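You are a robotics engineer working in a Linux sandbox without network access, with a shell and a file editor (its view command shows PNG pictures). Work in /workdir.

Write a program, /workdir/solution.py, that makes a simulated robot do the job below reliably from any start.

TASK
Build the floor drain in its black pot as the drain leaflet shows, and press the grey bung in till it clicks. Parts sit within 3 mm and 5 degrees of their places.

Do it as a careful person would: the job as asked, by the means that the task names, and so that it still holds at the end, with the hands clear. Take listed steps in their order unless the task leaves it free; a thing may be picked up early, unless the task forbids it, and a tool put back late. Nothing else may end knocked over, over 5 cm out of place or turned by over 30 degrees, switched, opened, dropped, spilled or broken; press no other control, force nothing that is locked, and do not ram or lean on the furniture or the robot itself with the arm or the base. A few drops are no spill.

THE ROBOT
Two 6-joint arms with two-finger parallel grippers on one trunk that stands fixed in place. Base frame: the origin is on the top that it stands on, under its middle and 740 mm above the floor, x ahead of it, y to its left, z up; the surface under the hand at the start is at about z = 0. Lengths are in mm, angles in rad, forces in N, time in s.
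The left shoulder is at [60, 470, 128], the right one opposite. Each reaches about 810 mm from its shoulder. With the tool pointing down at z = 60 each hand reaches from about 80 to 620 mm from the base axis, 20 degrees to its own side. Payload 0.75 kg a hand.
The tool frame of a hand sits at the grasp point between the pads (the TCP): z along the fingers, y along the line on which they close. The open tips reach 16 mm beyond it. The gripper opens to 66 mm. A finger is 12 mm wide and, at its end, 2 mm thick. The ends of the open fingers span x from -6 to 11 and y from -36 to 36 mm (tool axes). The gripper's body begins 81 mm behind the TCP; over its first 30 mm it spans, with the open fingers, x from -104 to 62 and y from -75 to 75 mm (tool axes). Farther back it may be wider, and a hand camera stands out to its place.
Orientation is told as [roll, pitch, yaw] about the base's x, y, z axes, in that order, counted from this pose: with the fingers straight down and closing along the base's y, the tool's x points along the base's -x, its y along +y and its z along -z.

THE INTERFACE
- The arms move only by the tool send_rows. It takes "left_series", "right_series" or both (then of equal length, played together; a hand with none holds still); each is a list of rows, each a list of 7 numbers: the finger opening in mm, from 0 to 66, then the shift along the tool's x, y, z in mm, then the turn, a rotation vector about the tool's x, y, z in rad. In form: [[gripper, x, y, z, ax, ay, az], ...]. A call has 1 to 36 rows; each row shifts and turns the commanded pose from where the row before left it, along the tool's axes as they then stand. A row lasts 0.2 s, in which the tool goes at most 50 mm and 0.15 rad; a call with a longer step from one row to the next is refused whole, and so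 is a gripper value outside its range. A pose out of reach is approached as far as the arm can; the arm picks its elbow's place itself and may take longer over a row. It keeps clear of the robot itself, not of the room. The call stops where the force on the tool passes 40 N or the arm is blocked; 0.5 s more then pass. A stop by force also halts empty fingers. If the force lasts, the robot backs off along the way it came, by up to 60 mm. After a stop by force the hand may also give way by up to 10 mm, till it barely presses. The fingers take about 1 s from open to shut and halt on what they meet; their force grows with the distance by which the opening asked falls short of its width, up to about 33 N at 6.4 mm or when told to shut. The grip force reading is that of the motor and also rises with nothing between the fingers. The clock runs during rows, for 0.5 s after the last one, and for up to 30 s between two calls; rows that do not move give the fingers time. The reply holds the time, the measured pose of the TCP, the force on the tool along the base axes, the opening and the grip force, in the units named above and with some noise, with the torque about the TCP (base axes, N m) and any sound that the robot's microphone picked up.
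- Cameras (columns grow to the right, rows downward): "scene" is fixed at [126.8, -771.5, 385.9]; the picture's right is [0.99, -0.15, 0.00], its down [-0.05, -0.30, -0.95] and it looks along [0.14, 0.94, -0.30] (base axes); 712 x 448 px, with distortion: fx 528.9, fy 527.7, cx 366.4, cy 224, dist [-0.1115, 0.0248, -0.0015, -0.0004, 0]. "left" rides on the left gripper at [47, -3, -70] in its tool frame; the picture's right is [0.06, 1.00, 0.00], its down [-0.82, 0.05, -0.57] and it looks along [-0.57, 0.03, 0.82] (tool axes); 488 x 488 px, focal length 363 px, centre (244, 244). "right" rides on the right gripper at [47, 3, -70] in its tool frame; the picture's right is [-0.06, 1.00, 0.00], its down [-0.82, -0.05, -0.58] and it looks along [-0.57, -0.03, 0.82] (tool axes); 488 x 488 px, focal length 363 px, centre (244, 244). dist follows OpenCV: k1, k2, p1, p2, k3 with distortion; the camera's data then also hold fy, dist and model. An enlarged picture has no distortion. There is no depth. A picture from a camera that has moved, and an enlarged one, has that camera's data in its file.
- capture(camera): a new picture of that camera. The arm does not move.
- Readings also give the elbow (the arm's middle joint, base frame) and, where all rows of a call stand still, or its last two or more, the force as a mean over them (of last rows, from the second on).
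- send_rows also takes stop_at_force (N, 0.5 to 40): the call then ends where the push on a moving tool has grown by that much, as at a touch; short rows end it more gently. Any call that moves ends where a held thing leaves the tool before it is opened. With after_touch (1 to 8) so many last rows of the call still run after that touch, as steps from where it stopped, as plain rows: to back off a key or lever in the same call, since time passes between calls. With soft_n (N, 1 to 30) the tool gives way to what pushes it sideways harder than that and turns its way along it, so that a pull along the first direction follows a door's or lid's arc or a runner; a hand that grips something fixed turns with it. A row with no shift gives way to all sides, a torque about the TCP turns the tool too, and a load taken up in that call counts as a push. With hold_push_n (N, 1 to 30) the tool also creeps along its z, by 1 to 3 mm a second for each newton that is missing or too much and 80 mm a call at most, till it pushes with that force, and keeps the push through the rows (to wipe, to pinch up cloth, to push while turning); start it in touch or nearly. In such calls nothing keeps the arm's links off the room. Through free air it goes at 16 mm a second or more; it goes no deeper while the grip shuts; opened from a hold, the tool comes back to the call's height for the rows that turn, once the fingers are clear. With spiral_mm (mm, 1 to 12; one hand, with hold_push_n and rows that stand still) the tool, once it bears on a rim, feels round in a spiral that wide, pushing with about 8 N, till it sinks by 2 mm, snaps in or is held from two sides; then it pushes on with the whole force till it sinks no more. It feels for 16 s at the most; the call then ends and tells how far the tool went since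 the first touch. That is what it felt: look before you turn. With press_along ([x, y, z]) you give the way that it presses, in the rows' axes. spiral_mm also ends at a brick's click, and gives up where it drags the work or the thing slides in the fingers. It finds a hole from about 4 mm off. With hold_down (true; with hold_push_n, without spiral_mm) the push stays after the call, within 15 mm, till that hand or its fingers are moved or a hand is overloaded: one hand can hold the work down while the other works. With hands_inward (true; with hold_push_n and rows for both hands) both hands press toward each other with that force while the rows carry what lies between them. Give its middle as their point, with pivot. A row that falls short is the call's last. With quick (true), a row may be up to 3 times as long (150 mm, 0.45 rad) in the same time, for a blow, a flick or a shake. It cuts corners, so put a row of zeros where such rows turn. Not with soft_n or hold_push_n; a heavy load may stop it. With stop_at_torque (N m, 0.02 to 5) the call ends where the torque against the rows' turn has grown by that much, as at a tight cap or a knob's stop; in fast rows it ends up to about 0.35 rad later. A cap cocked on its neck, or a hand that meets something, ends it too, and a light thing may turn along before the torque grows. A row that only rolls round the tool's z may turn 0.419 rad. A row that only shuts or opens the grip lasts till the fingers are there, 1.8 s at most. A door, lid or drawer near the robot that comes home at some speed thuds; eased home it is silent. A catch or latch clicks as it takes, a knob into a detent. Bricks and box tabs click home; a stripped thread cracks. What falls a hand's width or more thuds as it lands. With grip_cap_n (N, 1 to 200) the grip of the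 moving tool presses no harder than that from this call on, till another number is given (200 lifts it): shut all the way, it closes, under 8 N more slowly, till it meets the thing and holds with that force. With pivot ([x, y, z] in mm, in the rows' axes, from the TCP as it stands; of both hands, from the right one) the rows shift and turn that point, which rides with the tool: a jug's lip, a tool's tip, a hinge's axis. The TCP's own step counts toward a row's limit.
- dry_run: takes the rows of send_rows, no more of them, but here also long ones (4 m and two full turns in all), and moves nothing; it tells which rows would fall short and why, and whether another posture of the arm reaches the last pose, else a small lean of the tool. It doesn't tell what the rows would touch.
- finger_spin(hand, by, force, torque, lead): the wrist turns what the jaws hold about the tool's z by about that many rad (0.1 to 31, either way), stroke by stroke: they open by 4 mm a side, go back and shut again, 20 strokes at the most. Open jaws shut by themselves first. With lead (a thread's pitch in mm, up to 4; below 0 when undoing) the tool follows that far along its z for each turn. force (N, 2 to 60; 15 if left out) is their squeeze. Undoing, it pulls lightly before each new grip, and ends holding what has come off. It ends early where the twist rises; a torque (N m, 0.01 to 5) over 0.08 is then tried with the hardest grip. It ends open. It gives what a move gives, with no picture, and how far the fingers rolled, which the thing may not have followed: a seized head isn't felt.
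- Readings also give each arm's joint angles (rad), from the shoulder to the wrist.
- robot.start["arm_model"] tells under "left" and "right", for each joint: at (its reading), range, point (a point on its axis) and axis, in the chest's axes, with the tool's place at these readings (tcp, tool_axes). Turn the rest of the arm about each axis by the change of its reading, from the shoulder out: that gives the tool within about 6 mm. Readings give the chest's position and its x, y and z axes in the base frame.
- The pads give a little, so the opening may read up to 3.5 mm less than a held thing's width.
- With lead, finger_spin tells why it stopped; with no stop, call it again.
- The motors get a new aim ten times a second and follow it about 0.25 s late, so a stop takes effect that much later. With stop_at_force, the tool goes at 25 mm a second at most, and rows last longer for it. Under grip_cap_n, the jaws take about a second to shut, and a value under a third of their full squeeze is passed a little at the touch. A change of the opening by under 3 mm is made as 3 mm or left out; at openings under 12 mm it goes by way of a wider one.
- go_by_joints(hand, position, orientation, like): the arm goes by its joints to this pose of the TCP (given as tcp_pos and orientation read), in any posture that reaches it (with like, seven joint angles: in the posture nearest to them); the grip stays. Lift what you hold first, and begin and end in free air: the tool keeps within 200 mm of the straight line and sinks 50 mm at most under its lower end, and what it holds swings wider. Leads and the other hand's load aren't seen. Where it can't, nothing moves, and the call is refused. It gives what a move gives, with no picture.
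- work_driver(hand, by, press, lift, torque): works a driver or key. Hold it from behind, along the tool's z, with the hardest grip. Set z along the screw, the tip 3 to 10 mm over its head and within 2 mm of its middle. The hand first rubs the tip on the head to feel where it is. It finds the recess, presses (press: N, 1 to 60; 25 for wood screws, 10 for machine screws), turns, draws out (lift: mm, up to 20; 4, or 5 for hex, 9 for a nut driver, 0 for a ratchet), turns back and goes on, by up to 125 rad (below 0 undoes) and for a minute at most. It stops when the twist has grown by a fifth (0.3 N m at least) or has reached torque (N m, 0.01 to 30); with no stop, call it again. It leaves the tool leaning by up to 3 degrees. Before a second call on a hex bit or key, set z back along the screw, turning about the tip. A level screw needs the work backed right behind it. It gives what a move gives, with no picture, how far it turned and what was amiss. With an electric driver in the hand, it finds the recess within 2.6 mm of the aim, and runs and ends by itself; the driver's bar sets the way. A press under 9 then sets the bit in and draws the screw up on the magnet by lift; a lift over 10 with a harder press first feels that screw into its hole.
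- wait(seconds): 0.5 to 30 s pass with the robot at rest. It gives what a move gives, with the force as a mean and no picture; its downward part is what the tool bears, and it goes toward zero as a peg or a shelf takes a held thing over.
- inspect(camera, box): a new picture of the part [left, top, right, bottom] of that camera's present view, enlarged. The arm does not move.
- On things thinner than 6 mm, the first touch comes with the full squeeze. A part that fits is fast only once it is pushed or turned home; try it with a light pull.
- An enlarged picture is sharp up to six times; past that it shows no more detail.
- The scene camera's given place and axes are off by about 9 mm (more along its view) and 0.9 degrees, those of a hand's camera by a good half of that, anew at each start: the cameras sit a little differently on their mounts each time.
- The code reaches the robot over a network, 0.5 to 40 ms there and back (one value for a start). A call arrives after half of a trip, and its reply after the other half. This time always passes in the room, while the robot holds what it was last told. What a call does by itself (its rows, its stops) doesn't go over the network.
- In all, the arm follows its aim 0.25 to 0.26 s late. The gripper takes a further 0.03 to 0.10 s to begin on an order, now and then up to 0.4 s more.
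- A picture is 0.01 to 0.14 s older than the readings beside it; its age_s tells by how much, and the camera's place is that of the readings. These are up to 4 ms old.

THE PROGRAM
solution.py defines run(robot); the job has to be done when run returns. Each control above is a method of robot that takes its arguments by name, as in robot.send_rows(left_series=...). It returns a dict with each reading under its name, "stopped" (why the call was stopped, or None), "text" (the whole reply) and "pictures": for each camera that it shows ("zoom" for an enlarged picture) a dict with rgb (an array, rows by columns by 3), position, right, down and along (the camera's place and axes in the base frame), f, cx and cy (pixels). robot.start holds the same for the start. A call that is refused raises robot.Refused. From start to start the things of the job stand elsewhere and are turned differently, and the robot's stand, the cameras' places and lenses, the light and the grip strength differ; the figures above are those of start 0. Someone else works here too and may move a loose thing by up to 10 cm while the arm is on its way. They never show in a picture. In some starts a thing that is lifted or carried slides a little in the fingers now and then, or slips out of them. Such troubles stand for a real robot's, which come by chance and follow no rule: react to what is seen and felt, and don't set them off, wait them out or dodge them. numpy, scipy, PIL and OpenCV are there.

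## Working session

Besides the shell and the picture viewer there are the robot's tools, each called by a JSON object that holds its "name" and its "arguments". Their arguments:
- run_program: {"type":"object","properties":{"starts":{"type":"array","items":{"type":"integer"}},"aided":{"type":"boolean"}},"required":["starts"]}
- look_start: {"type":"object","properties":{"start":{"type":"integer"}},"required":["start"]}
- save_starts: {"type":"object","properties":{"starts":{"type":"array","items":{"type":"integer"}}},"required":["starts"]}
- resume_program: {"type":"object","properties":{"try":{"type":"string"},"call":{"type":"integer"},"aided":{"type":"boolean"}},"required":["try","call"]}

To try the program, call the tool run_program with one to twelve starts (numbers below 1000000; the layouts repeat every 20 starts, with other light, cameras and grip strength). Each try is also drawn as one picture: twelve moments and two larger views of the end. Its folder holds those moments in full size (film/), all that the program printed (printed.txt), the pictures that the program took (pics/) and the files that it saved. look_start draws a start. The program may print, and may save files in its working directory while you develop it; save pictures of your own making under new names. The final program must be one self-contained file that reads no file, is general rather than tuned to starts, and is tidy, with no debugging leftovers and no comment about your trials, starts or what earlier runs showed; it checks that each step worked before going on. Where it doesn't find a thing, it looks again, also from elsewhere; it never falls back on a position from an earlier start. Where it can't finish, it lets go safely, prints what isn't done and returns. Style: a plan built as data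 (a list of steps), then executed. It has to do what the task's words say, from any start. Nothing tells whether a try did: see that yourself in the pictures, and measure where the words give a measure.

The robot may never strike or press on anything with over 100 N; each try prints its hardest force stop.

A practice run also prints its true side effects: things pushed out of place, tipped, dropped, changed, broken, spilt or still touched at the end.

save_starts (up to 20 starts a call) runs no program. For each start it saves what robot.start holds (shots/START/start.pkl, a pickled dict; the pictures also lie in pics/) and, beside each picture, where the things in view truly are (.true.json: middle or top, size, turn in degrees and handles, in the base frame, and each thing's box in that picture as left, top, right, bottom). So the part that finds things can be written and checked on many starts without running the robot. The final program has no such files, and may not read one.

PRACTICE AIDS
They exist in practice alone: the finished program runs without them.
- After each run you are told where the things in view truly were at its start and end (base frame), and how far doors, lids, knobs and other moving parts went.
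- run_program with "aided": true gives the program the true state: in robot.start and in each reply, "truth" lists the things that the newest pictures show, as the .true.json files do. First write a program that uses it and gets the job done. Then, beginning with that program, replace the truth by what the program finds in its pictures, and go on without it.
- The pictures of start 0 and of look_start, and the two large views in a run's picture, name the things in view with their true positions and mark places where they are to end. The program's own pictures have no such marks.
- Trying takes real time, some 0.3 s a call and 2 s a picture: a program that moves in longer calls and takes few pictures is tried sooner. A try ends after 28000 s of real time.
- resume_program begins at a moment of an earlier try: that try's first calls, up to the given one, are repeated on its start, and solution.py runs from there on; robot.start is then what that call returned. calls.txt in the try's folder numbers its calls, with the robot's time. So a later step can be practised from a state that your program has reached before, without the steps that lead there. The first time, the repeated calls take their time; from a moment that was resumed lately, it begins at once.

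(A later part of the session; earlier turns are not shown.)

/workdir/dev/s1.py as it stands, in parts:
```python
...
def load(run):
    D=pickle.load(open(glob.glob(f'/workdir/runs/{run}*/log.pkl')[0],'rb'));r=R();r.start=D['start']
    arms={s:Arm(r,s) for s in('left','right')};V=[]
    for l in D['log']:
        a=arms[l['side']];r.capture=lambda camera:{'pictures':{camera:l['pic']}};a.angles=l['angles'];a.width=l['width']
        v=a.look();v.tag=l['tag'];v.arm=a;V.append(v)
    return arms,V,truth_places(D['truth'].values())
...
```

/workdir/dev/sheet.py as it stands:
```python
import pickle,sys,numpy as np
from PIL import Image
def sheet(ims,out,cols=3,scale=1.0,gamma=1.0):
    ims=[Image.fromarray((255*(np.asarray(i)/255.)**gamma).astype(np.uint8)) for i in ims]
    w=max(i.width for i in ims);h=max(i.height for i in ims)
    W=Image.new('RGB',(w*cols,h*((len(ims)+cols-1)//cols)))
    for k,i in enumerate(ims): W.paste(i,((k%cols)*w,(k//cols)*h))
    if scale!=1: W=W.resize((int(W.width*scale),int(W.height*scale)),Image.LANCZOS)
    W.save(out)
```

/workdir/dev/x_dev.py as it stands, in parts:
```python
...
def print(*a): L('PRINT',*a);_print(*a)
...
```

```bash
cd /workdir && cat src/e_job.py; cat dev/x_dev.py; cat dev/lg.sh
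```

```text
# ---------------------------------------------------------------- the job

class Job:
    def __init__(self, robot):
        self.arms = [Arm(robot, side) for side in ("left", "right")]
        self.places = {}  # each part's pose, as last seen
        self.built = ["pot"]
        self.sightings = []  # (arm, joint angles, the pot's pose in the camera's frame)
        self.outlet_votes = np.zeros(360)  # how well each heading of the pot's outlet fits the sightings
        self.active = None

    # ------------------------------------------------ getting about

    def use(self, arm):
        """Parks the other arm, so that this one has the room."""
        if self.active not in (None, arm):
            self.park(self.active)
        self.active = arm

    def park(self, arm):
        spot = np.array(PARKING) * (1, np.sign(arm.shoulder[1]), 1)
        self.travel(arm, pose(spot, hand_axes(arm.azimuth(spot))))

    def ceiling(self):
        return max([BOARD + 60] + [p[2, 3] + SHAPES[name].height for name, p in self.places.items()])

    def travel(self, arm, goal, hanging=0.0, pace=28.0):
        """Up, across and down, so that the fingertips and what is `hanging` below them clear all parts."""
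        floor = self.ceiling() + hanging + 16
        start, end = (shifted(p, UP * max(0, floor - apply(p, TIPS)[2])) for p in (arm.hand, goal))
        if start[2, 3] > arm.hand[2, 3] + 3:
            arm.move(start, 0.6 * pace)
        arm.anchor()
        legs = [end] if end[2, 3] < goal[2, 3] + 1 else [end, goal]
        for leg in legs:
            arm.move(leg, pace)

    def view_of(self, arm, point, distance, slant, azimuth, up=0.0):
        """Looks at the point from as near to that slant as the arm reaches."""
        for extra in (0, 0.12, 0.24, 0.36, 0.48):
            goal = arm.gaze(point, distance, slant + extra, azimuth, up)
            if arm.reaches(goal):
                self.use(arm)
                self.travel(arm, goal)
                return arm.look()
        return None

    # ------------------------------------------------ finding things

    def track(self, view, name, guess, reach, slack, cover=(), **options):
        """Like View.track, with poses in the base frame and `cover` as (name, pose) pairs."""
        back = inverse(view.camera)
        fit = view.track(SHAPES[name], back @ guess, reach, slack,
                         [(SHAPES[other], back @ place) for other, place in cover], **options)
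        fit.place = view.camera @ fit.place
        return fit

    def others(self, name, names=None):
        return [(other, place) for other, place in self.places.items()
                if other != name and (names is None or other in names)]

    def believable(self, view, name, fit):
        shape, seen = SHAPES[name], inverse(view.camera) @ fit.place
        spots, low, high = COLOURS[name]
        colour = view.colour(apply(seen, ring(*spots)[0]))
        share = fit.count / len(shape.edges_from(inverse(seen)[:3, 3])[0])
        return fit.score > (0.5 if name == "grate" else 0.58) and share > 0.55 and np.all((low < colour) & (colour < high))

    def search(self, view, name, heights=(BOARD,)):
        """Looks for the part all over the picture."""
        shape, back = SHAPES[name], inverse(view.camera)
        turns = np.arange(0, shape.period, 0.1) if shape.period == np.pi / 2 else [0.0]
        grid = np.arange(-28, 29, 4.0)
        shifts = np.stack(np.meshgrid(grid, grid, np.array(heights)), -1).reshape(-1, 3)
        found = []
        for x in range(10, 600, 60):
            for y in range(-450, 480, 60):
                middle = apply(back, np.array([x, y, BOARD + shape.height / 2]))
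                if middle[2] < 100 or length(middle) > 620 or np.abs(middle[:2] / middle[2]).max() > 0.72:
                    continue
                for angle in turns:
                    scores = view.sweep(shape, back @ pose((x, y, 0)) @ spin(angle), shifts @ back[:3, :3].T,
                                        2.4 * view.focal / middle[2], most=120)
                    found.append((scores.max(), pose(shifts[scores.argmax()] + (x, y, 0)) @ spin(angle)))
        if not found:
            return None
        scores, spots = np.array([f[0] for f in found]), np.array([f[1][:3, 3] for f in found])
        for index in peaks_of(scores, spots, 25, 7):
            guess = found[index][1]
            if any(length((guess - place)[:2, 3]) < 0.6 * (shape.radius + SHAPES[other].radius)
                   for other, place in self.others(name, self.built + BIG)):
                continue
            fit = self.track(view, name, guess, 12, (10, 0.12), tilted=TILTS.get(name, 0))
            if self.believable(view, name, fit) and -25 < fit.place[2, 3] < 45:
                return fit.place
        return None

    def lookouts(self, arms, count=None):
        for arm in arms:
            for x, y in LOOKOUTS[:count]:
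                point = np.array([x, y * np.sign(arm.shoulder[1]), BOARD])
                view = self.view_of(arm, point, 360, 0.35, arm.azimuth(point))
                if view:
                    yield view

    def survey(self, arms, names, count=None):
        """Goes from lookout to lookout till all these parts are found."""
        for view in self.lookouts(arms, count):
            for name in names:
                place = None if name in self.places else self.search(view, name)
                if place is not None:
                    self.confirm(name, place)
            if all(name in self.places for name in names):
                break

    def confirm(self, name, place):
        """A second look from elsewhere tells a part from its picture on the leaflet."""
        middle = apply(place, UP * SHAPES[name].height / 2)
        view = self.view_of(self.active, middle, 340, 0.4, self.active.azimuth(middle) + 0.4)
        if view:
            fit = self.track(view, name, place, 14, (10, 0.12), self.others(name), tilted=TILTS.get(name, 0) / 2)
            if self.believable(view, name, fit):
                self.places[name] = fit.place

    # ------------------------------------------------ calibration

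    def calibrate(self, arm):
        for view in self.lookouts([arm]):
            pot = self.search(view, "pot", BOARD + np.arange(-24, 25, 12))
            if pot is not None:
                break
        else:
            raise Trouble("the pot was not found")
        self.places.setdefault("pot", pot)
        self.add_sighting(arm, view, pot)
        missed = []
        for distance, slant, swing in STATIONS:
            middle = self.places["pot"][:3, 3] + 30 * UP
            view = self.view_of(arm, middle, distance, slant, arm.azimuth(middle) + swing)
            if view and not self.sight_pot(arm, view):
                missed.append(view)
        for view in missed:
            self.sight_pot(arm, view)
        if sum(sighting[0] is arm for sighting in self.sightings) < 4:
            raise Trouble("the pot was seen too badly to calibrate the arm")

    def sight_pot(self, arm, view):
        view.camera = arm.camera_at(view.angles)
        fit = self.track(view, "pot", self.places["pot"], 16, (15, 0.08))
        if fit.score > 0.62:
            self.add_sighting(arm, view, fit.place)
        return fit.score > 0.62

    def add_sighting(self, arm, view, pot):
        """Solves anew for both arms' errors and the pot's pose, so that all sightings agree."""
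        seen = inverse(view.camera) @ pot
        headings = np.arange(len(self.outlet_votes)) * 2 * np.pi / len(self.outlet_votes)
        self.outlet_votes += [view.sweep(POT_OUTLET, seen @ spin(a - heading(pot)), np.zeros((1, 3)), 1.75)[0]
                              for a in headings]
        self.sightings.append((arm, view.angles, seen))
        spread = np.r_[np.tile([0.03, 0.015, 0.015, 0.05, 0.05, 0.05, 3.5, 3.5, 7, 0.008, 0.008, 0.008], 2), 50, 50, 2]
        first = np.r_[self.arms[0].errors, self.arms[1].errors, 0, 0, 0]
        origin = np.r_[self.places["pot"][:2, 3], BOARD]

        def misses(values):
            out = [values / spread]
            for seer, angles, place in self.sightings:
                seen = seer.camera_at(angles, values[:24].reshape(2, 12)[self.arms.index(seer)]) @ place
                out += [(apply(seen, 40 * UP) - 40 * UP - origin - values[24:]) / 0.5, seen[:2, 2] / 0.004]
            return np.concatenate(out)

        values = least_squares(misses, first, loss="soft_l1", f_scale=2, x_scale=spread, max_nfev=20).x
        self.arms[0].errors, self.arms[1].errors = values[:12], values[12:24]
        self.places["pot"] = pose(origin + values[24:]) @ spin(headings[self.outlet_votes.argmax()])

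    def prepare(self):
        for arm in self.arms:
            self.park(arm)
        names = BIG + [step.part for step in PLAN if step.part not in BIG]
        for arm in reversed(self.arms):
            self.calibrate(arm)
        self.survey(self.arms, names, 4)

    # ------------------------------------------------ choosing how to hold a part

    def grip(self, step, side, lean):
        """The hand's pose in the part's frame."""
        axes = hand_axes(0, lean)
        return pose(np.array([0, side * step.wall, step.tips + 5 * np.sin(lean)]) - axes @ TIPS, axes)

    def turnings(self, name, place):
        """All poses that the part could as well be in."""
        step = SHAPES[name].period or np.pi / 9
        return [place @ spin(angle) for angle in np.arange(0, 2 * np.pi - 0.01, step)]

    def clearance(self, hand, opening, name):
        """How near the hand comes to other things, sideways, when it comes down there."""
        fingers = [(FINGER[3] + share * (corner - FINGER[3]) + (0, opening / 2, 0)) * (1, side, 1)
                   for corner in FINGER[4:] for share in (0, 0.3, 0.6, 1) for side in (-1, 1)]
        ours = apply(hand, np.vstack([fingers, BODY]))
        theirs = np.vstack([TRUNK] + [apply(place, SHAPES[other].points[::2]) for other, place in self.others(name)])
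        apart = np.linalg.norm(ours[:, None, :2] - theirs[None, :, :2], axis=2)
        return apart[ours[:, None, 2] < theirs[None, :, 2] + 5].min(initial=99)

    def posture_cost(self, arm, hand, rise):
        (angles, room), (_, room_above) = arm.solve(hand), arm.solve(shifted(hand, UP * rise))
        return 0.3 * angles[5] ** 2 + 4 * max(0, 0.3 - room_above) if min(room, room_above) > 0 else np.inf

    def best_seat(self, step, arm, grip):
        """Of the ways to turn the part in its seat, the easiest for the arm: (cost, pose)."""
        rise = self.ceiling() + 18 - self.seat(step)[2, 3]
        return min(((self.posture_cost(arm, seat @ grip, rise), seat)
                    for seat in self.turnings(step.part, self.seat(step))), key=lambda option: option[0])

    def best_pick(self, step, arm, grip):
        place = self.places[step.part]
        place = place if tilt(place) > 0.06 else upright(place)
        options = []
        for turned in self.turnings(step.part, place):
            hand = turned @ grip
            cost = self.posture_cost(arm, hand, self.ceiling() + 18 - place[2, 3])
            if cost < np.inf:
                options.append((cost + max(0, 15 - self.clearance(hand, step.width + step.play, step.part)) / 3, hand))
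        return min(options, key=lambda option: option[0], default=(np.inf, None))

    def choose(self, step):
        """The arm and the grip that serve both to take the part and to fit it."""
        for lean in (0.0, 0.15, 0.3, 0.45):
            options = [(self.best_seat(step, arm, grip)[0] + self.best_pick(step, arm, grip)[0], arm, grip)
                       for arm in self.arms
                       for grip in [self.grip(step, side, lean) for side in ((-1, 1) if step.wall else (0,))]]
            cost, arm, grip = min(options, key=lambda option: option[0])
            if cost < np.inf:
                return arm, grip
        raise Trouble("it is out of reach")

    def seat(self, step):
        return shifted(upright(self.places[step.base]), UP * step.seat)

    # ------------------------------------------------ the steps

    def find_again(self, name, around):
        """Looks for a part that has been moved or has fallen: first near that point, then everywhere."""
        self.places.pop(name, None)
        point = np.r_[around[:2], BOARD + 20]
        for swing in (0, 0.6, -0.6):
            view = self.view_of(self.active, point, 300, 0.35, self.active.azimuth(point) + swing)
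            place = self.search(view, name) if view else None
            if place is not None:
                self.confirm(name, place)
            if name in self.places:
                return
        self.survey(self.arms, [name])
        if name not in self.places:
            raise Trouble("it is nowhere to be seen")

    def pick(self, step, arm, grip):
        """Takes the part, and returns its pose in the hand."""
        name, shape = step.part, SHAPES[step.part]
        middle = apply(self.places[name], UP * shape.height / 2)
        view = self.view_of(arm, middle, 210, 0.4, heading(self.best_pick(step, arm, grip)[1][:3, :3] @ DOWN), 0.2)
        fit = self.track(view, name, self.places[name], 16, (10, 0.1), self.others(name), tilted=TILTS.get(name, 0) / 2)
        if not self.believable(view, name, fit):
            del self.places[name]
            raise Trouble("it is no longer where it was seen")
        self.places[name] = fit.place
        hand = self.best_pick(step, arm, grip)[1]
        self.travel(arm, shifted(hand, fit.place[:3, 2] * (shape.height - step.tips + 22)))
        fit = self.track(arm.look(), name, fit.place, 5, (1.5, 0.02), self.others(name))
        if fit.score < 0.4:
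            raise Trouble("it is no longer where it was seen")
        hand = shifted(hand, apply(fit.place, UP * step.tips) - apply(self.places[name], UP * step.tips))
        self.places[name] = fit.place
        arm.set_fingers(step.width + step.play)
        arm.settle(shifted(hand, fit.place[:3, 2] * (shape.height - step.tips + 6)), TIPS, 1.0, 2.5)
        arm.move(hand, 4, stop_at_force=14)
        arm.settle(hand, TIPS, 1.4, 1.2)
        arm.set_fingers(0, step.squeeze)
        self.check_grip(step, arm)
        held = inverse(arm.hand) @ hand @ inverse(grip)
        del self.places[name]
        arm.move(shifted(arm.hand, UP * 45), 8)
        return held

    def check_grip(self, step, arm):
        if not max(step.width - 4.5, 1.0) < arm.width < step.width + 3:
            raise Trouble("it is not in the fingers")

    def look_in_hand(self, step, arm, held):
        self.check_grip(step, arm)
        view = arm.look()
        hand = view.camera @ arm.fingers
        fit = self.track(view, step.part, hand @ held, 6, (3, 0.06))
        if fit.score < 0.5:
            fit = max(fit, self.track(view, step.part, hand @ held, 12, (6, 0.15), tilted=0.25), key=merit)
        if fit.score < 0.42:
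            raise Trouble("it sits badly in the fingers")
        return view, inverse(hand) @ fit.place

    def place(self, step, arm, held):
        view, held = self.look_in_hand(step, arm, held)
        seat = self.best_seat(step, arm, inverse(held))[1]
        self.travel(arm, shifted(seat, UP * (step.entry + 14)) @ inverse(held), step.tips, 18)
        view, held = self.look_in_hand(step, arm, held)
        before = self.seat(step)
        self.look_again(view, step.base, [(step.part, view.camera @ arm.fingers @ held)])
        seat = self.seat(step) @ inverse(before) @ seat
        hover = shifted(seat, UP * (step.entry + 3)) @ inverse(held)
        arm.move(hover, 4)
        arm.settle(hover, held[:3, 3])
        self.insert(step, arm, held, seat)
        arm.push(0)
        arm.set_fingers(step.width + step.play)
        self.places[step.part] = seat
        self.withdraw(arm)

    def withdraw(self, arm):
        arm.move(shifted(arm.hand, UP * max(10, self.ceiling() + 20 - apply(arm.hand, TIPS)[2])), 8, learn=False)
        arm.set_fingers(OPEN)

    def look_again(self, view, name, cover=()):
        """Follows the small shifts of a part that has been fitted, if enough of it is in sight."""
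        old, top = self.places[name], UP * SHAPES[name].height
        fit = self.track(view, name, old, 4, (1.5, 0.01), self.others(name, self.built) + list(cover))
        shift = apply(fit.place, top) - apply(old, top)
        if fit.score > 0.5 and fit.count > 150 and abs(shift[2]) < 2:
            self.places[name] = upright(fit.place if name == "frame" else old)
            self.places[name][:3, 3] = old[:3, 3] + shift

    def proud(self, step, place, seat):
        """How far the highest point of the part's foot stands above the seat."""
        return place[2, 3] - seat[2, 3] + SHAPES[step.part].radius * np.sin(tilt(place))

    def insert(self, step, arm, held, seat):
        arm.sink((arm.hand @ held)[2, 3] - seat[2, 3] - step.entry + 5)
        for radius in (1.5, 2.0, 2.5, 3.0, 4.0, None):
            held = self.look_in_hand(step, arm, held)[1]
            place = arm.hand @ held
            if self.proud(step, place, seat) < max(step.entry - 1.5, 2.2) or radius is None:
                break
            arm.rub(held[:3, 3], 0.7 * (seat - place)[:2, 3], radius)
        rest = place[2, 3] - seat[2, 3] - step.release
        if rest > 2 and radius and not step.snaps:
            arm.move(shifted(upright(place), -UP * (rest + 1)) @ inverse(held), 3, learn=False)
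        if step.snaps:
            for force in (14, 20, 26, 31, 35):
                arm.push(force)
                if "click" in arm.reply["text"]:
                    break

    def check(self, step, arm):
        seat, shape = self.places[step.part], SHAPES[step.part]
        middle = apply(seat, UP * shape.height / 2)
        view = self.view_of(arm, middle, 180, 0.45, arm.azimuth(middle), 0.15)
        fit = self.track(view, step.part, seat, 8, (6, 0.06), self.others(step.part, self.built))
        self.places[step.part] = fit.place
        if step.part in ("tube", "basket"):
            self.look_again(view, "frame", [(step.part, fit.place)])
        miss = gap(self.seat(step), fit.place)
        level = 2 * shape.radius * np.sin(tilt(fit.place)) < np.clip(0.55 * step.entry, 1.8, 3)
        return fit.score > 0.5 and level and abs(miss[2]) < 2.6 and length(miss[:2]) < 3.5

    def fit(self, step):
        around = self.places.get(step.part, self.places["pot"])[:3, 3]
        for _ in range(4):
            try:
                if step.part not in self.places:
                    self.find_again(step.part, around)
                arm, grip = self.choose(step)
                self.place(step, arm, self.pick(step, arm, grip))
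                if self.check(step, arm):
                    self.built.append(step.part)
                    return
                raise Trouble("it is not home")
            except Trouble as trouble:
                print(f"{step.part}: {trouble}")
                if self.active.opening != OPEN:
                    around = apply(self.active.hand, TIPS)
                    self.active.set_fingers(step.width + step.play)
                    self.withdraw(self.active)
        raise Trouble("gave up")


def run(robot):
    job = Job(robot)
    job.prepare()
    for step in PLAN:
        job.fit(step)
    job.park(job.active)


# ---- development only
import pickle,time,traceback,sys,os
np.set_printoptions(linewidth=200,suppress=True,precision=1)
RESUME=None
_LOG=open('dev.txt','w');_N=[0];_T={};_CLOCK=[0];_SHOTS=[];_T0=time.time()
_NAMES={'drain pot':'pot','trap cup':'cup','rubber collar':'collar','square frame':'frame','dip tube':'tube','hair basket':'basket','steel grate':'grate','hose bung':'bung'}
D6=np.array([1,1,1,57.3,57.3,57.3])
def L(*a): _print('[%d %.0fs]'%(_N[0],_CLOCK[0]),*a,file=_LOG,flush=True)
_print=print
def print(*a): L('PRINT',*a);_print(*a)
def _truth(n):
    t=_T.get(n);return '' if t is None else 'T%s f%s y%s t%s'%([int(c) for c in t['centre']],t['foot_top_z'][0],t['yaw'],t['tilt'])
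_track=Job.track
def track(self,view,name,guess,reach,slack,cover=(),**o):
    f=_track(self,view,name,guess,reach,slack,cover,**o)
    who=sys._getframe(1).f_code.co_name
    if who not in('search','sight_pot'):
        L('  see',who,name,'%.2f n%d'%(f.score,f.count),'at',f.place[:3,3],'tilt %.1f yaw %.1f'%(57.3*tilt(f.place),57.3*wrap(heading(f.place),np.pi/2)),'moved',gap(guess,f.place)*D6,_truth(name))
        _SHOTS.append(dict(n=_N[0],who=who,name=name,pic=view.pic,free=np.packbits(view.free),camera=view.camera,guess=guess,reach=reach,slack=slack,cover=cover,o=o,place=f.place,score=f.score))
    return f
Job.track=track
_vi=View.__init__
def vi(self,p): _vi(self,p);self.pic=p
View.__init__=vi
_settle=Arm.settle
def settle(self,goal,point,*a,**k):
    n=_N[0];r=_settle(self,goal,point,*a,**k);h=self.hand
    L('  settle',_N[0]-n,gap(shifted(h,h[:3,:3]@point),shifted(goal,goal[:3,:3]@point))*D6);return r
Arm.settle=settle
_move=Arm.move
def move(self,goal,*a,**k):
    r=_move(self,goal,*a,**k);e=gap(goal,self.hand)*D6
    if k or length(e[:3])>6: L('  move',self.side,goal[:3,3],e,'F',self.reply[self.side+'_wrist_force'])
    return r
Arm.move=move
def _logged(name):
    f=getattr(Arm,name)
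    def g(self,*a,**k):
        h=self.hand
        try: return f(self,*a,**k)
        finally: L('  '+name,np.round(a[-1],1) if name!='set_fingers' else a,'w',self.width,'moved',gap(h,self.hand)*D6,'F',self.reply[self.side+'_wrist_force'])
    setattr(Arm,name,g)
for _n in('set_fingers','sink','rub','push'): _logged(_n)
_pr=Job.proud
def pr(self,step,place,seat):
    r=_pr(self,step,place,seat);L('  proud %.1f'%r,'entry',step.entry,gap(seat,place)*D6);return r
Job.proud=pr
_ch=Job.choose
def ch(self,step):
    r=_ch(self,step);L('STEP',step.part,r[0].side,'lean %.2f'%(np.pi-tilt(r[1])));return r
Job.choose=ch
_fit=Job.fit
def fit_(self,step):
    if step.part in self.built: return
    st=dict(start={k:v for k,v in _START[0].items() if k!='truth'},n=_N[0],places=self.places,built=self.built,active=self.arms.index(self.active),
      extra={k:v for k,v in self.__dict__.items() if k not in('arms','places','built','active','sightings')},
      arms=[{k:v for k,v in a.__dict__.items() if k not in('robot','chain')} for a in self.arms])
    pickle.dump(st,open('ck_%s.pkl'%step.part,'wb'));L('CHECKPOINT',step.part,'real %.0f'%(time.time()-_T0))
    try: _fit(self,step)
    finally: pickle.dump(_SHOTS,open('shots.pkl','wb'))
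Job.fit=fit_
_prep=Job.prepare
def prep(self):
    if not RESUME: return _prep(self)
    st=_CK[0];self.places,self.built,self.active=st['places'],st['built'],self.arms[st['active']];self.__dict__.update(st['extra']);_N[0]=st['n']
    for a,d in zip(self.arms,st['arms']): a.__dict__.update(d)
Job.prepare=prep
_run=run;_START=[None];_CK=[None]
def run(robot):
    if RESUME: _CK[0]=pickle.load(open('/workdir/runs/%s/ck_%s.pkl'%RESUME,'rb'));robot.start=_CK[0]['start']
    _START[0]=robot.start
    for name in('send_rows','capture','go_by_joints','wait','inspect'):
        def wrapped(_f=getattr(robot,name),_name=name,**k):
            r=_f(**k);_N[0]+=1;_CLOCK[0]=r.get('clock',_CLOCK[0])
            for t in r.get('truth') or []:
                if t['name'] in _NAMES: _T[_NAMES[t['name']]]=t
            if _name!='capture':
                extra=[l for l in r['text'].split('\n') if not l.startswith(('left_','right_','chest','clock')) and 'joints allow' not in l]
                keys={k:v for k,v in r.items() if not k.startswith(('left_','right_','chest','clock','text','truth','pictures','stopped')) and 'joints allow' not in k}
                if extra or keys: L('  text',' | '.join(extra)[:330],keys or '')
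            return r
        setattr(robot,name,wrapped)
    try: _run(robot)
    except Exception: L(traceback.format_exc());_print(traceback.format_exc()[-300:])
    L('real %.0f s'%(time.time()-_T0));pickle.dump(_SHOTS,open('shots.pkl','wb'))
#!/bin/sh
# lg.sh RUN FROM [lines] [extra filter]
awk "/CHECKPOINT $2/{f=1} f" /workdir/runs/$1/dev.txt | grep -v " n0 at\|${4:-zzzz}" | sed -E 's/ +/ /g; s/\[ /[/g; s/ \]/]/g; s/-0\. /0 /g; s/\. / /g; s/\.\]/]/g; s/^\[([0-9]+) [0-9]+s\]/\1/; s/look_in_hand/hand/; s/set_fingers/fing/' | cut -c1-160 | head -${3:-40}
```

```bash
cd /workdir && python - <<'E'
import json,glob
f=sorted(glob.glob('shots/0/pics/*scene*.true.json'))
print(f)
d=json.load(open(f[0]))
for t in (d if isinstance(d,list) else d.get('things',d)): print(json.dumps(t)[:330])
E
ls runs | tail -20; cat dev/show.py | head -50; cat dev/g1.py
```

```text
['shots/0/pics/000_scene.true.json']
{"name": "trap cup", "centre": [303.0, 187.0, 33.0], "size": [48.0, 48.0, 45.0], "yaw": -16.0, "tilt": 0, "foot_top_z": [10.0, 55.0], "box": [363, 233, 387, 262]}
{"name": "rubber collar", "centre": [194.0, 256.0, 18.0], "size": [107.0, 107.0, 16.0], "yaw": 12.0, "tilt": 0, "foot_top_z": [10.0, 26.0], "box": [291, 234, 343, 259]}
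{"name": "square frame", "centre": [420.0, 200.0, 28.0], "size": [124.0, 124.0, 36.0], "yaw": -90.0, "tilt": 0, "foot_top_z": [10.0, 46.0], "box": [394, 227, 470, 263]}
{"name": "dip tube", "centre": [255.0, -135.0, 40.0], "size": [84.0, 84.0, 59.0], "yaw": -90.0, "tilt": 0, "foot_top_z": [10.0, 69.0], "box": [352, 295, 413, 347]}
{"name": "hair basket", "centre": [245.0, -260.0, 19.0], "size": [47.0, 47.0, 18.0], "yaw": -90.0, "tilt": 0, "foot_top_z": [10.0, 28.0], "box": [373, 373, 413, 405]}
{"name": "steel grate", "centre": [415.0, -145.0, 26.0], "size": [117.0, 117.0, 16.0], "yaw": -90.0, "tilt": 0, "foot_top_z": [18.0, 34.0], "box": [441, 307, 549, 356]}
{"name": "hose bung", "centre": [317.0, -263.0, 25.0], "size": [48.0, 48.0, 30.0], "yaw": 27.0, "tilt": 0, "foot_top_z": [10.0, 40.0], "box": [433, 366, 473, 398]}
{"name": "drain pot", "centre": [329.0, 0.0, 40.0], "size": [108.0, 146.0, 60.0], "yaw": -90.0, "tilt": 0, "foot_top_z": [10.0, 70.0], "box": [366, 254, 457, 311]}
{"name": "drain board", "centre": [340.0, 0.0, 13.0], "size": [660.0, 320.0, 26.0], "yaw": -90.0, "tilt": 0, "foot_top_z": [0.0, 26.0], "box": [309, 234, 619, 444]}
{"name": "drain leaflet", "centre": [610.0, 0.0, 133.0], "size": [420.0, 193.0, 265.0], "yaw": -90.0, "tilt": 0, "foot_top_z": [0.0, 265.0], "box": [471, 126, 703, 361]}
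{"name": "microfibre cloth", "centre": [409.0, -483.0, 20.0], "corners": [[322.0, -452.0, 11.0], [406.0, -581.0, 31.0], [506.0, -443.0, 31.0], [468.0, -360.0, 17.0]], "top_z": 56.0, "own_corners": [[382.0, -383.0, 3.0], [389.0, -523.0, 2.0], [377.0, -576.0, 27.0], [500.0, -371.0, 2.0]], "lies_open": 0.31, "box": [542, 411, 698, 
009_start4
010_start0
011_start0
011_start1
011_start5
012_start0
012_start1
013_start0
014_start0
014_start4
014_start5
014_start6
015_start0
015_start1
015_start10
015_start2
015_start3
015_start5
015_start7
015_start8
"""show.py RUN n[:name] ... -> v/a.jpg with overlays"""
from util import *
S=pickle.load(open('/workdir/runs/%s/shots.pkl'%sys.argv[1],'rb'));ims=[]
for a in sys.argv[2:]:
    n,_,name=a.partition(':')
    ss=[s for s in S if s['n']==int(n) and (not name or s['name']==name)]
    v=View(ss[0]['pic']);v.free=np.unpackbits(ss[0]['free'])[:v.free.size].reshape(v.free.shape);b=inverse(ss[0]['camera'])
    im=cv2.resize((255*(v.rgb/255.)**.7*(0.6+0.4*v.free[...,None])).astype(np.uint8),None,fx=1.4,fy=1.4,interpolation=cv2.INTER_CUBIC)
    for k,s in enumerate(ss):
        P,_=v.edges(SHAPES[s['name']],b@s['place'],[(SHAPES[c],b@p) for c,p in s['cover']]);col=[(255,0,0),(0,255,255),(255,255,0),(255,0,255),(0,255,0),(0,80,255),(255,128,0),(255,255,255)][k%8]
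        for q in v.project(apply(b@s['place'],P)): cv2.circle(im,tuple(int(a) for a in ((q+.5)*1.4-.5)*16),12,col,-1,cv2.LINE_AA,4)
        cv2.putText(im,'%d %s %s %.2f'%(s['n'],s['who'],s['name'],s['score']),(5,20+20*k),0,.6,col,2)
    ims.append(im)
sheet(ims,'/workdir/v/a.jpg',cols=min(len(ims),2 if len(ims)==4 else 3))
from util import *
import collections
ZT={'pick':dict(cup=10,collar=10,frame=10,tube=10,basket=10,grate=18,bung=10),'check':dict(cup=15,collar=54,frame=55.6,tube=28,basket=67,grate=87.4,bung=93.5)}
def mk(s,g):
    v=View(s['pic']);v.free=np.unpackbits(s['free'])[:v.free.size].reshape(v.free.shape)
    v.smooth=cv2.GaussianBlur(255*(v.rgb.astype(np.float32)/255)**g,(0,0),0.7)
    dx,dy=(cv2.Sobel(cv2.GaussianBlur(v.smooth,(0,0),0.6),-1,*d,scale=0.125) for d in((1,0),(0,1)))
    st=np.sqrt(np.linalg.norm(np.dstack([(dx*dx-dy*dy).sum(2),2*(dx*dy).sum(2)]),axis=2));v.noise=max(float(np.median(st)),0.4)
    return v
R=collections.defaultdict(list)
for d in sorted(glob.glob('../runs/015_start*')):
    for s in pickle.load(open(d+'/shots.pkl','rb')):
        if s['who'] not in ZT or s['score']<0.42 or tilt(s['place'])>0.06 or (s['who']=='pick' and s['reach']<10): continue
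        b=inverse(s['camera']);row=[]
        for g in(0.7,1.0,1.4,2.0):
            v=mk(s,g);f=v.refine(SHAPES[s['name']],b@s['place'],b@s['place'],(6,0.06),[(SHAPES[c],b@p) for c,p in s['cover']])
            p=s['camera']@f.place;row.append((f.score,p[2,3]-ZT[s['who']][s['name']],57.3*tilt(p)))
        R[s['name'],s['who']].append(row)
for k in sorted(R):
    a=np.array(R[k]);print('%-7s%-6s n%2d'%(*k,len(a)),'score',a[...,0].mean(0),'min',a[...,0].min(0),'dz',a[...,1].mean(0),'sd',a[...,1].std(0),'tilt',a[...,2].mean(0))
```

View /workdir/start0/pics/000_scene.png

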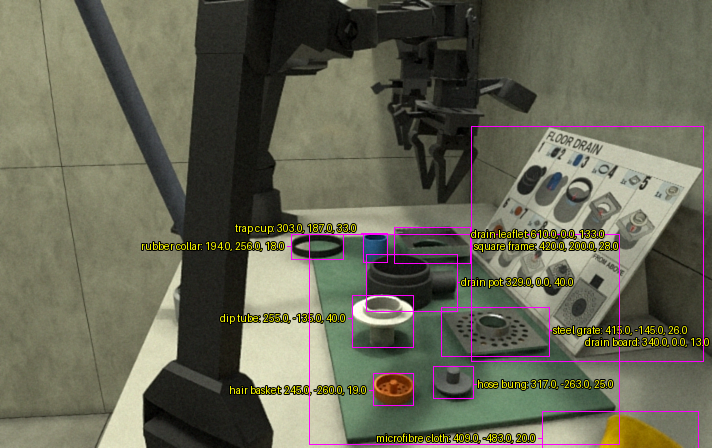

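```bash
cd /workdir/dev && cat util.py && sed -i 's/precision=[0-9]/precision=2/' util.py && timeout 550 python g1.py
```

```text
import sys,pickle,glob,json,time,os
import numpy as np,cv2
np.set_printoptions(linewidth=200,suppress=True,precision=2)
sys.path.insert(0,'/workdir/dev')
from sheet import sheet
for _f in sorted(glob.glob('/workdir/src/[a-w]_*.py')): exec(compile(open(_f).read(),_f,'exec'))
def campose(p):
    u,_,v=np.linalg.svd(np.array([p['right'],p['down'],p['along']]).T);return pose(p['position'],u@v)
def toolpose(r,h): return pose(r[h+'_tcp_pos'],Rotation.from_euler('xyz',r[h+'_orientation']).as_matrix()@DOWN)
def overlay(v,items,scale=2,gamma=.6,cover=()):
    im=cv2.resize((255*(v.rgb/255.)**gamma*(0.6+0.4*v.free[...,None])).astype(np.uint8),None,fx=scale,fy=scale,interpolation=cv2.INTER_CUBIC)
    cols=[(255,0,0),(0,255,255),(255,255,0),(255,0,255),(0,255,0),(0,80,255),(255,128,0),(255,255,255)]
    for k,(sh,pl) in enumerate(items):
        P,_=v.edges(sh,pl,[o for j,o in enumerate(items) if j!=k]+list(cover))
        for q in v.project(apply(pl,P)): cv2.circle(im,tuple(int(a) for a in ((q+.5)*scale-.5)*16),14,cols[k%8],-1,cv2.LINE_AA,4)
    return im
NAMES={'drain pot':'pot','trap cup':'cup','rubber collar':'collar','square frame':'frame','dip tube':'tube','hair basket':'basket','steel grate':'grate','hose bung':'bung'}
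def truth_places(things):
    out={}
    for t in things:
        if t['name'] in NAMES:
            n=NAMES[t['name']];c=np.array(t['centre'],float);c[2]=t['foot_top_z'][0] if t['tilt']==0 else c[2]-SHAPES[n].height/2
            a=np.radians(t['yaw']+90)
            if n=='pot': c[:2]-=19*np.array([np.cos(a),np.sin(a)])
            out[n]=pose(c)@spin(a)
    return out
basket check  n 7 score [0.81 0.79 0.74 0.68] min [0.72 0.71 0.68 0.61] dz [-1.01 -0.92 -0.87 -0.87] sd [0.44 0.44 0.41 0.4 ] tilt [0.29 0.23 0.2  0.21]
basket pick   n 7 score [0.85 0.86 0.88 0.88] min [0.77 0.82 0.85 0.85] dz [-0.29 -0.31 -0.29 -0.3 ] sd [0.44 0.38 0.41 0.43] tilt [0.41 0.29 0.19 0.15]
bung   check  n 6 score [0.69 0.69 0.67 0.58] min [0.64 0.64 0.62 0.52] dz [1.58 1.64 1.74 1.87] sd [0.53 0.48 0.44 0.49] tilt [0.45 0.47 0.49 0.49]
bung   pick   n 6 score [0.65 0.65 0.64 0.61] min [0.63 0.62 0.61 0.58] dz [-0.36 -0.43 -0.53 -0.62] sd [1.08 1.14 1.08 1.11] tilt [0.61 0.64 0.71 0.76]
collar check  n 7 score [0.71 0.69 0.63 0.46] min [0.66 0.63 0.57 0.4 ] dz [-0.57 -0.54 -0.47 -0.36] sd [0.51 0.47 0.42 0.44] tilt [0.56 0.53 0.48 0.27]
collar pick   n 5 score [0.77 0.78 0.76 0.66] min [0.67 0.68 0.66 0.54] dz [-0.58 -0.45 -0.32 -0.18] sd [0.65 0.61 0.58 0.58] tilt [0.41 0.4  0.31 0.23]
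cup    check  n 8 score [0.7  0.71 0.71 0.68] min [0.58 0.58 0.6  0.62] dz [1.44 1.06 0.68 0.45] sd [0.69 0.59 0.51 0.51] tilt [0.27 0.25 0.2  0.18]
cup    pick   n 7 score [0.82 0.82 0.82 0.78] min [0.72 0.74 0.75 0.73] dz [-0.06 -0.05 -0.04  0.02] sd [0.78 0.69 0.66 0.61] tilt [0.33 0.29 0.26 0.22]
frame  check  n 7 score [0.7  0.72 0.72 0.7 ] min [0.59 0.63 0.66 0.64] dz [-0.05 -0.04 -0.04 -0.01] sd [0.43 0.42 0.42 0.43] tilt [0.41 0.4  0.39 0.41]
frame  pick   n 8 score [0.75 0.76 0.76 0.74] min [0.65 0.68 0.68 0.66] dz [0.48 0.47 0.44 0.38] sd [0.87 0.85 0.83 0.82] tilt [0.4  0.41 0.43 0.46]
grate  check  n 6 score [0.66 0.7  0.74 0.78] min [0.58 0.64 0.7  0.75] dz [0.81 0.85 0.88 0.9 ] sd [0.39 0.41 0.41 0.41] tilt [0.59 0.58 0.55 0.49]
grate  pick   n12 score [0.58 0.62 0.68 0.74] min [0.45 0.49 0.56 0.68] dz [1.15 1.07 0.97 0.83] sd [0.87 0.84 0.81 0.78] tilt [0.53 0.55 0.35 0.28]
tube   check  n 7 score [0.78 0.79 0.8  0.8 ] min [0.67 0.7  0.73 0.74] dz [-0.01 -0.01 -0.    0.01] sd [0.49 0.49 0.48 0.48] tilt [0.17 0.17 0.19 0.2 ]
tube   pick   n 8 score [0.77 0.79 0.8  0.81] min [0.65 0.68 0.7  0.72] dz [0.65 0.63 0.6  0.57] sd [0.49 0.47 0.46 0.44] tilt [0.1  0.09 0.1  0.15]
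```

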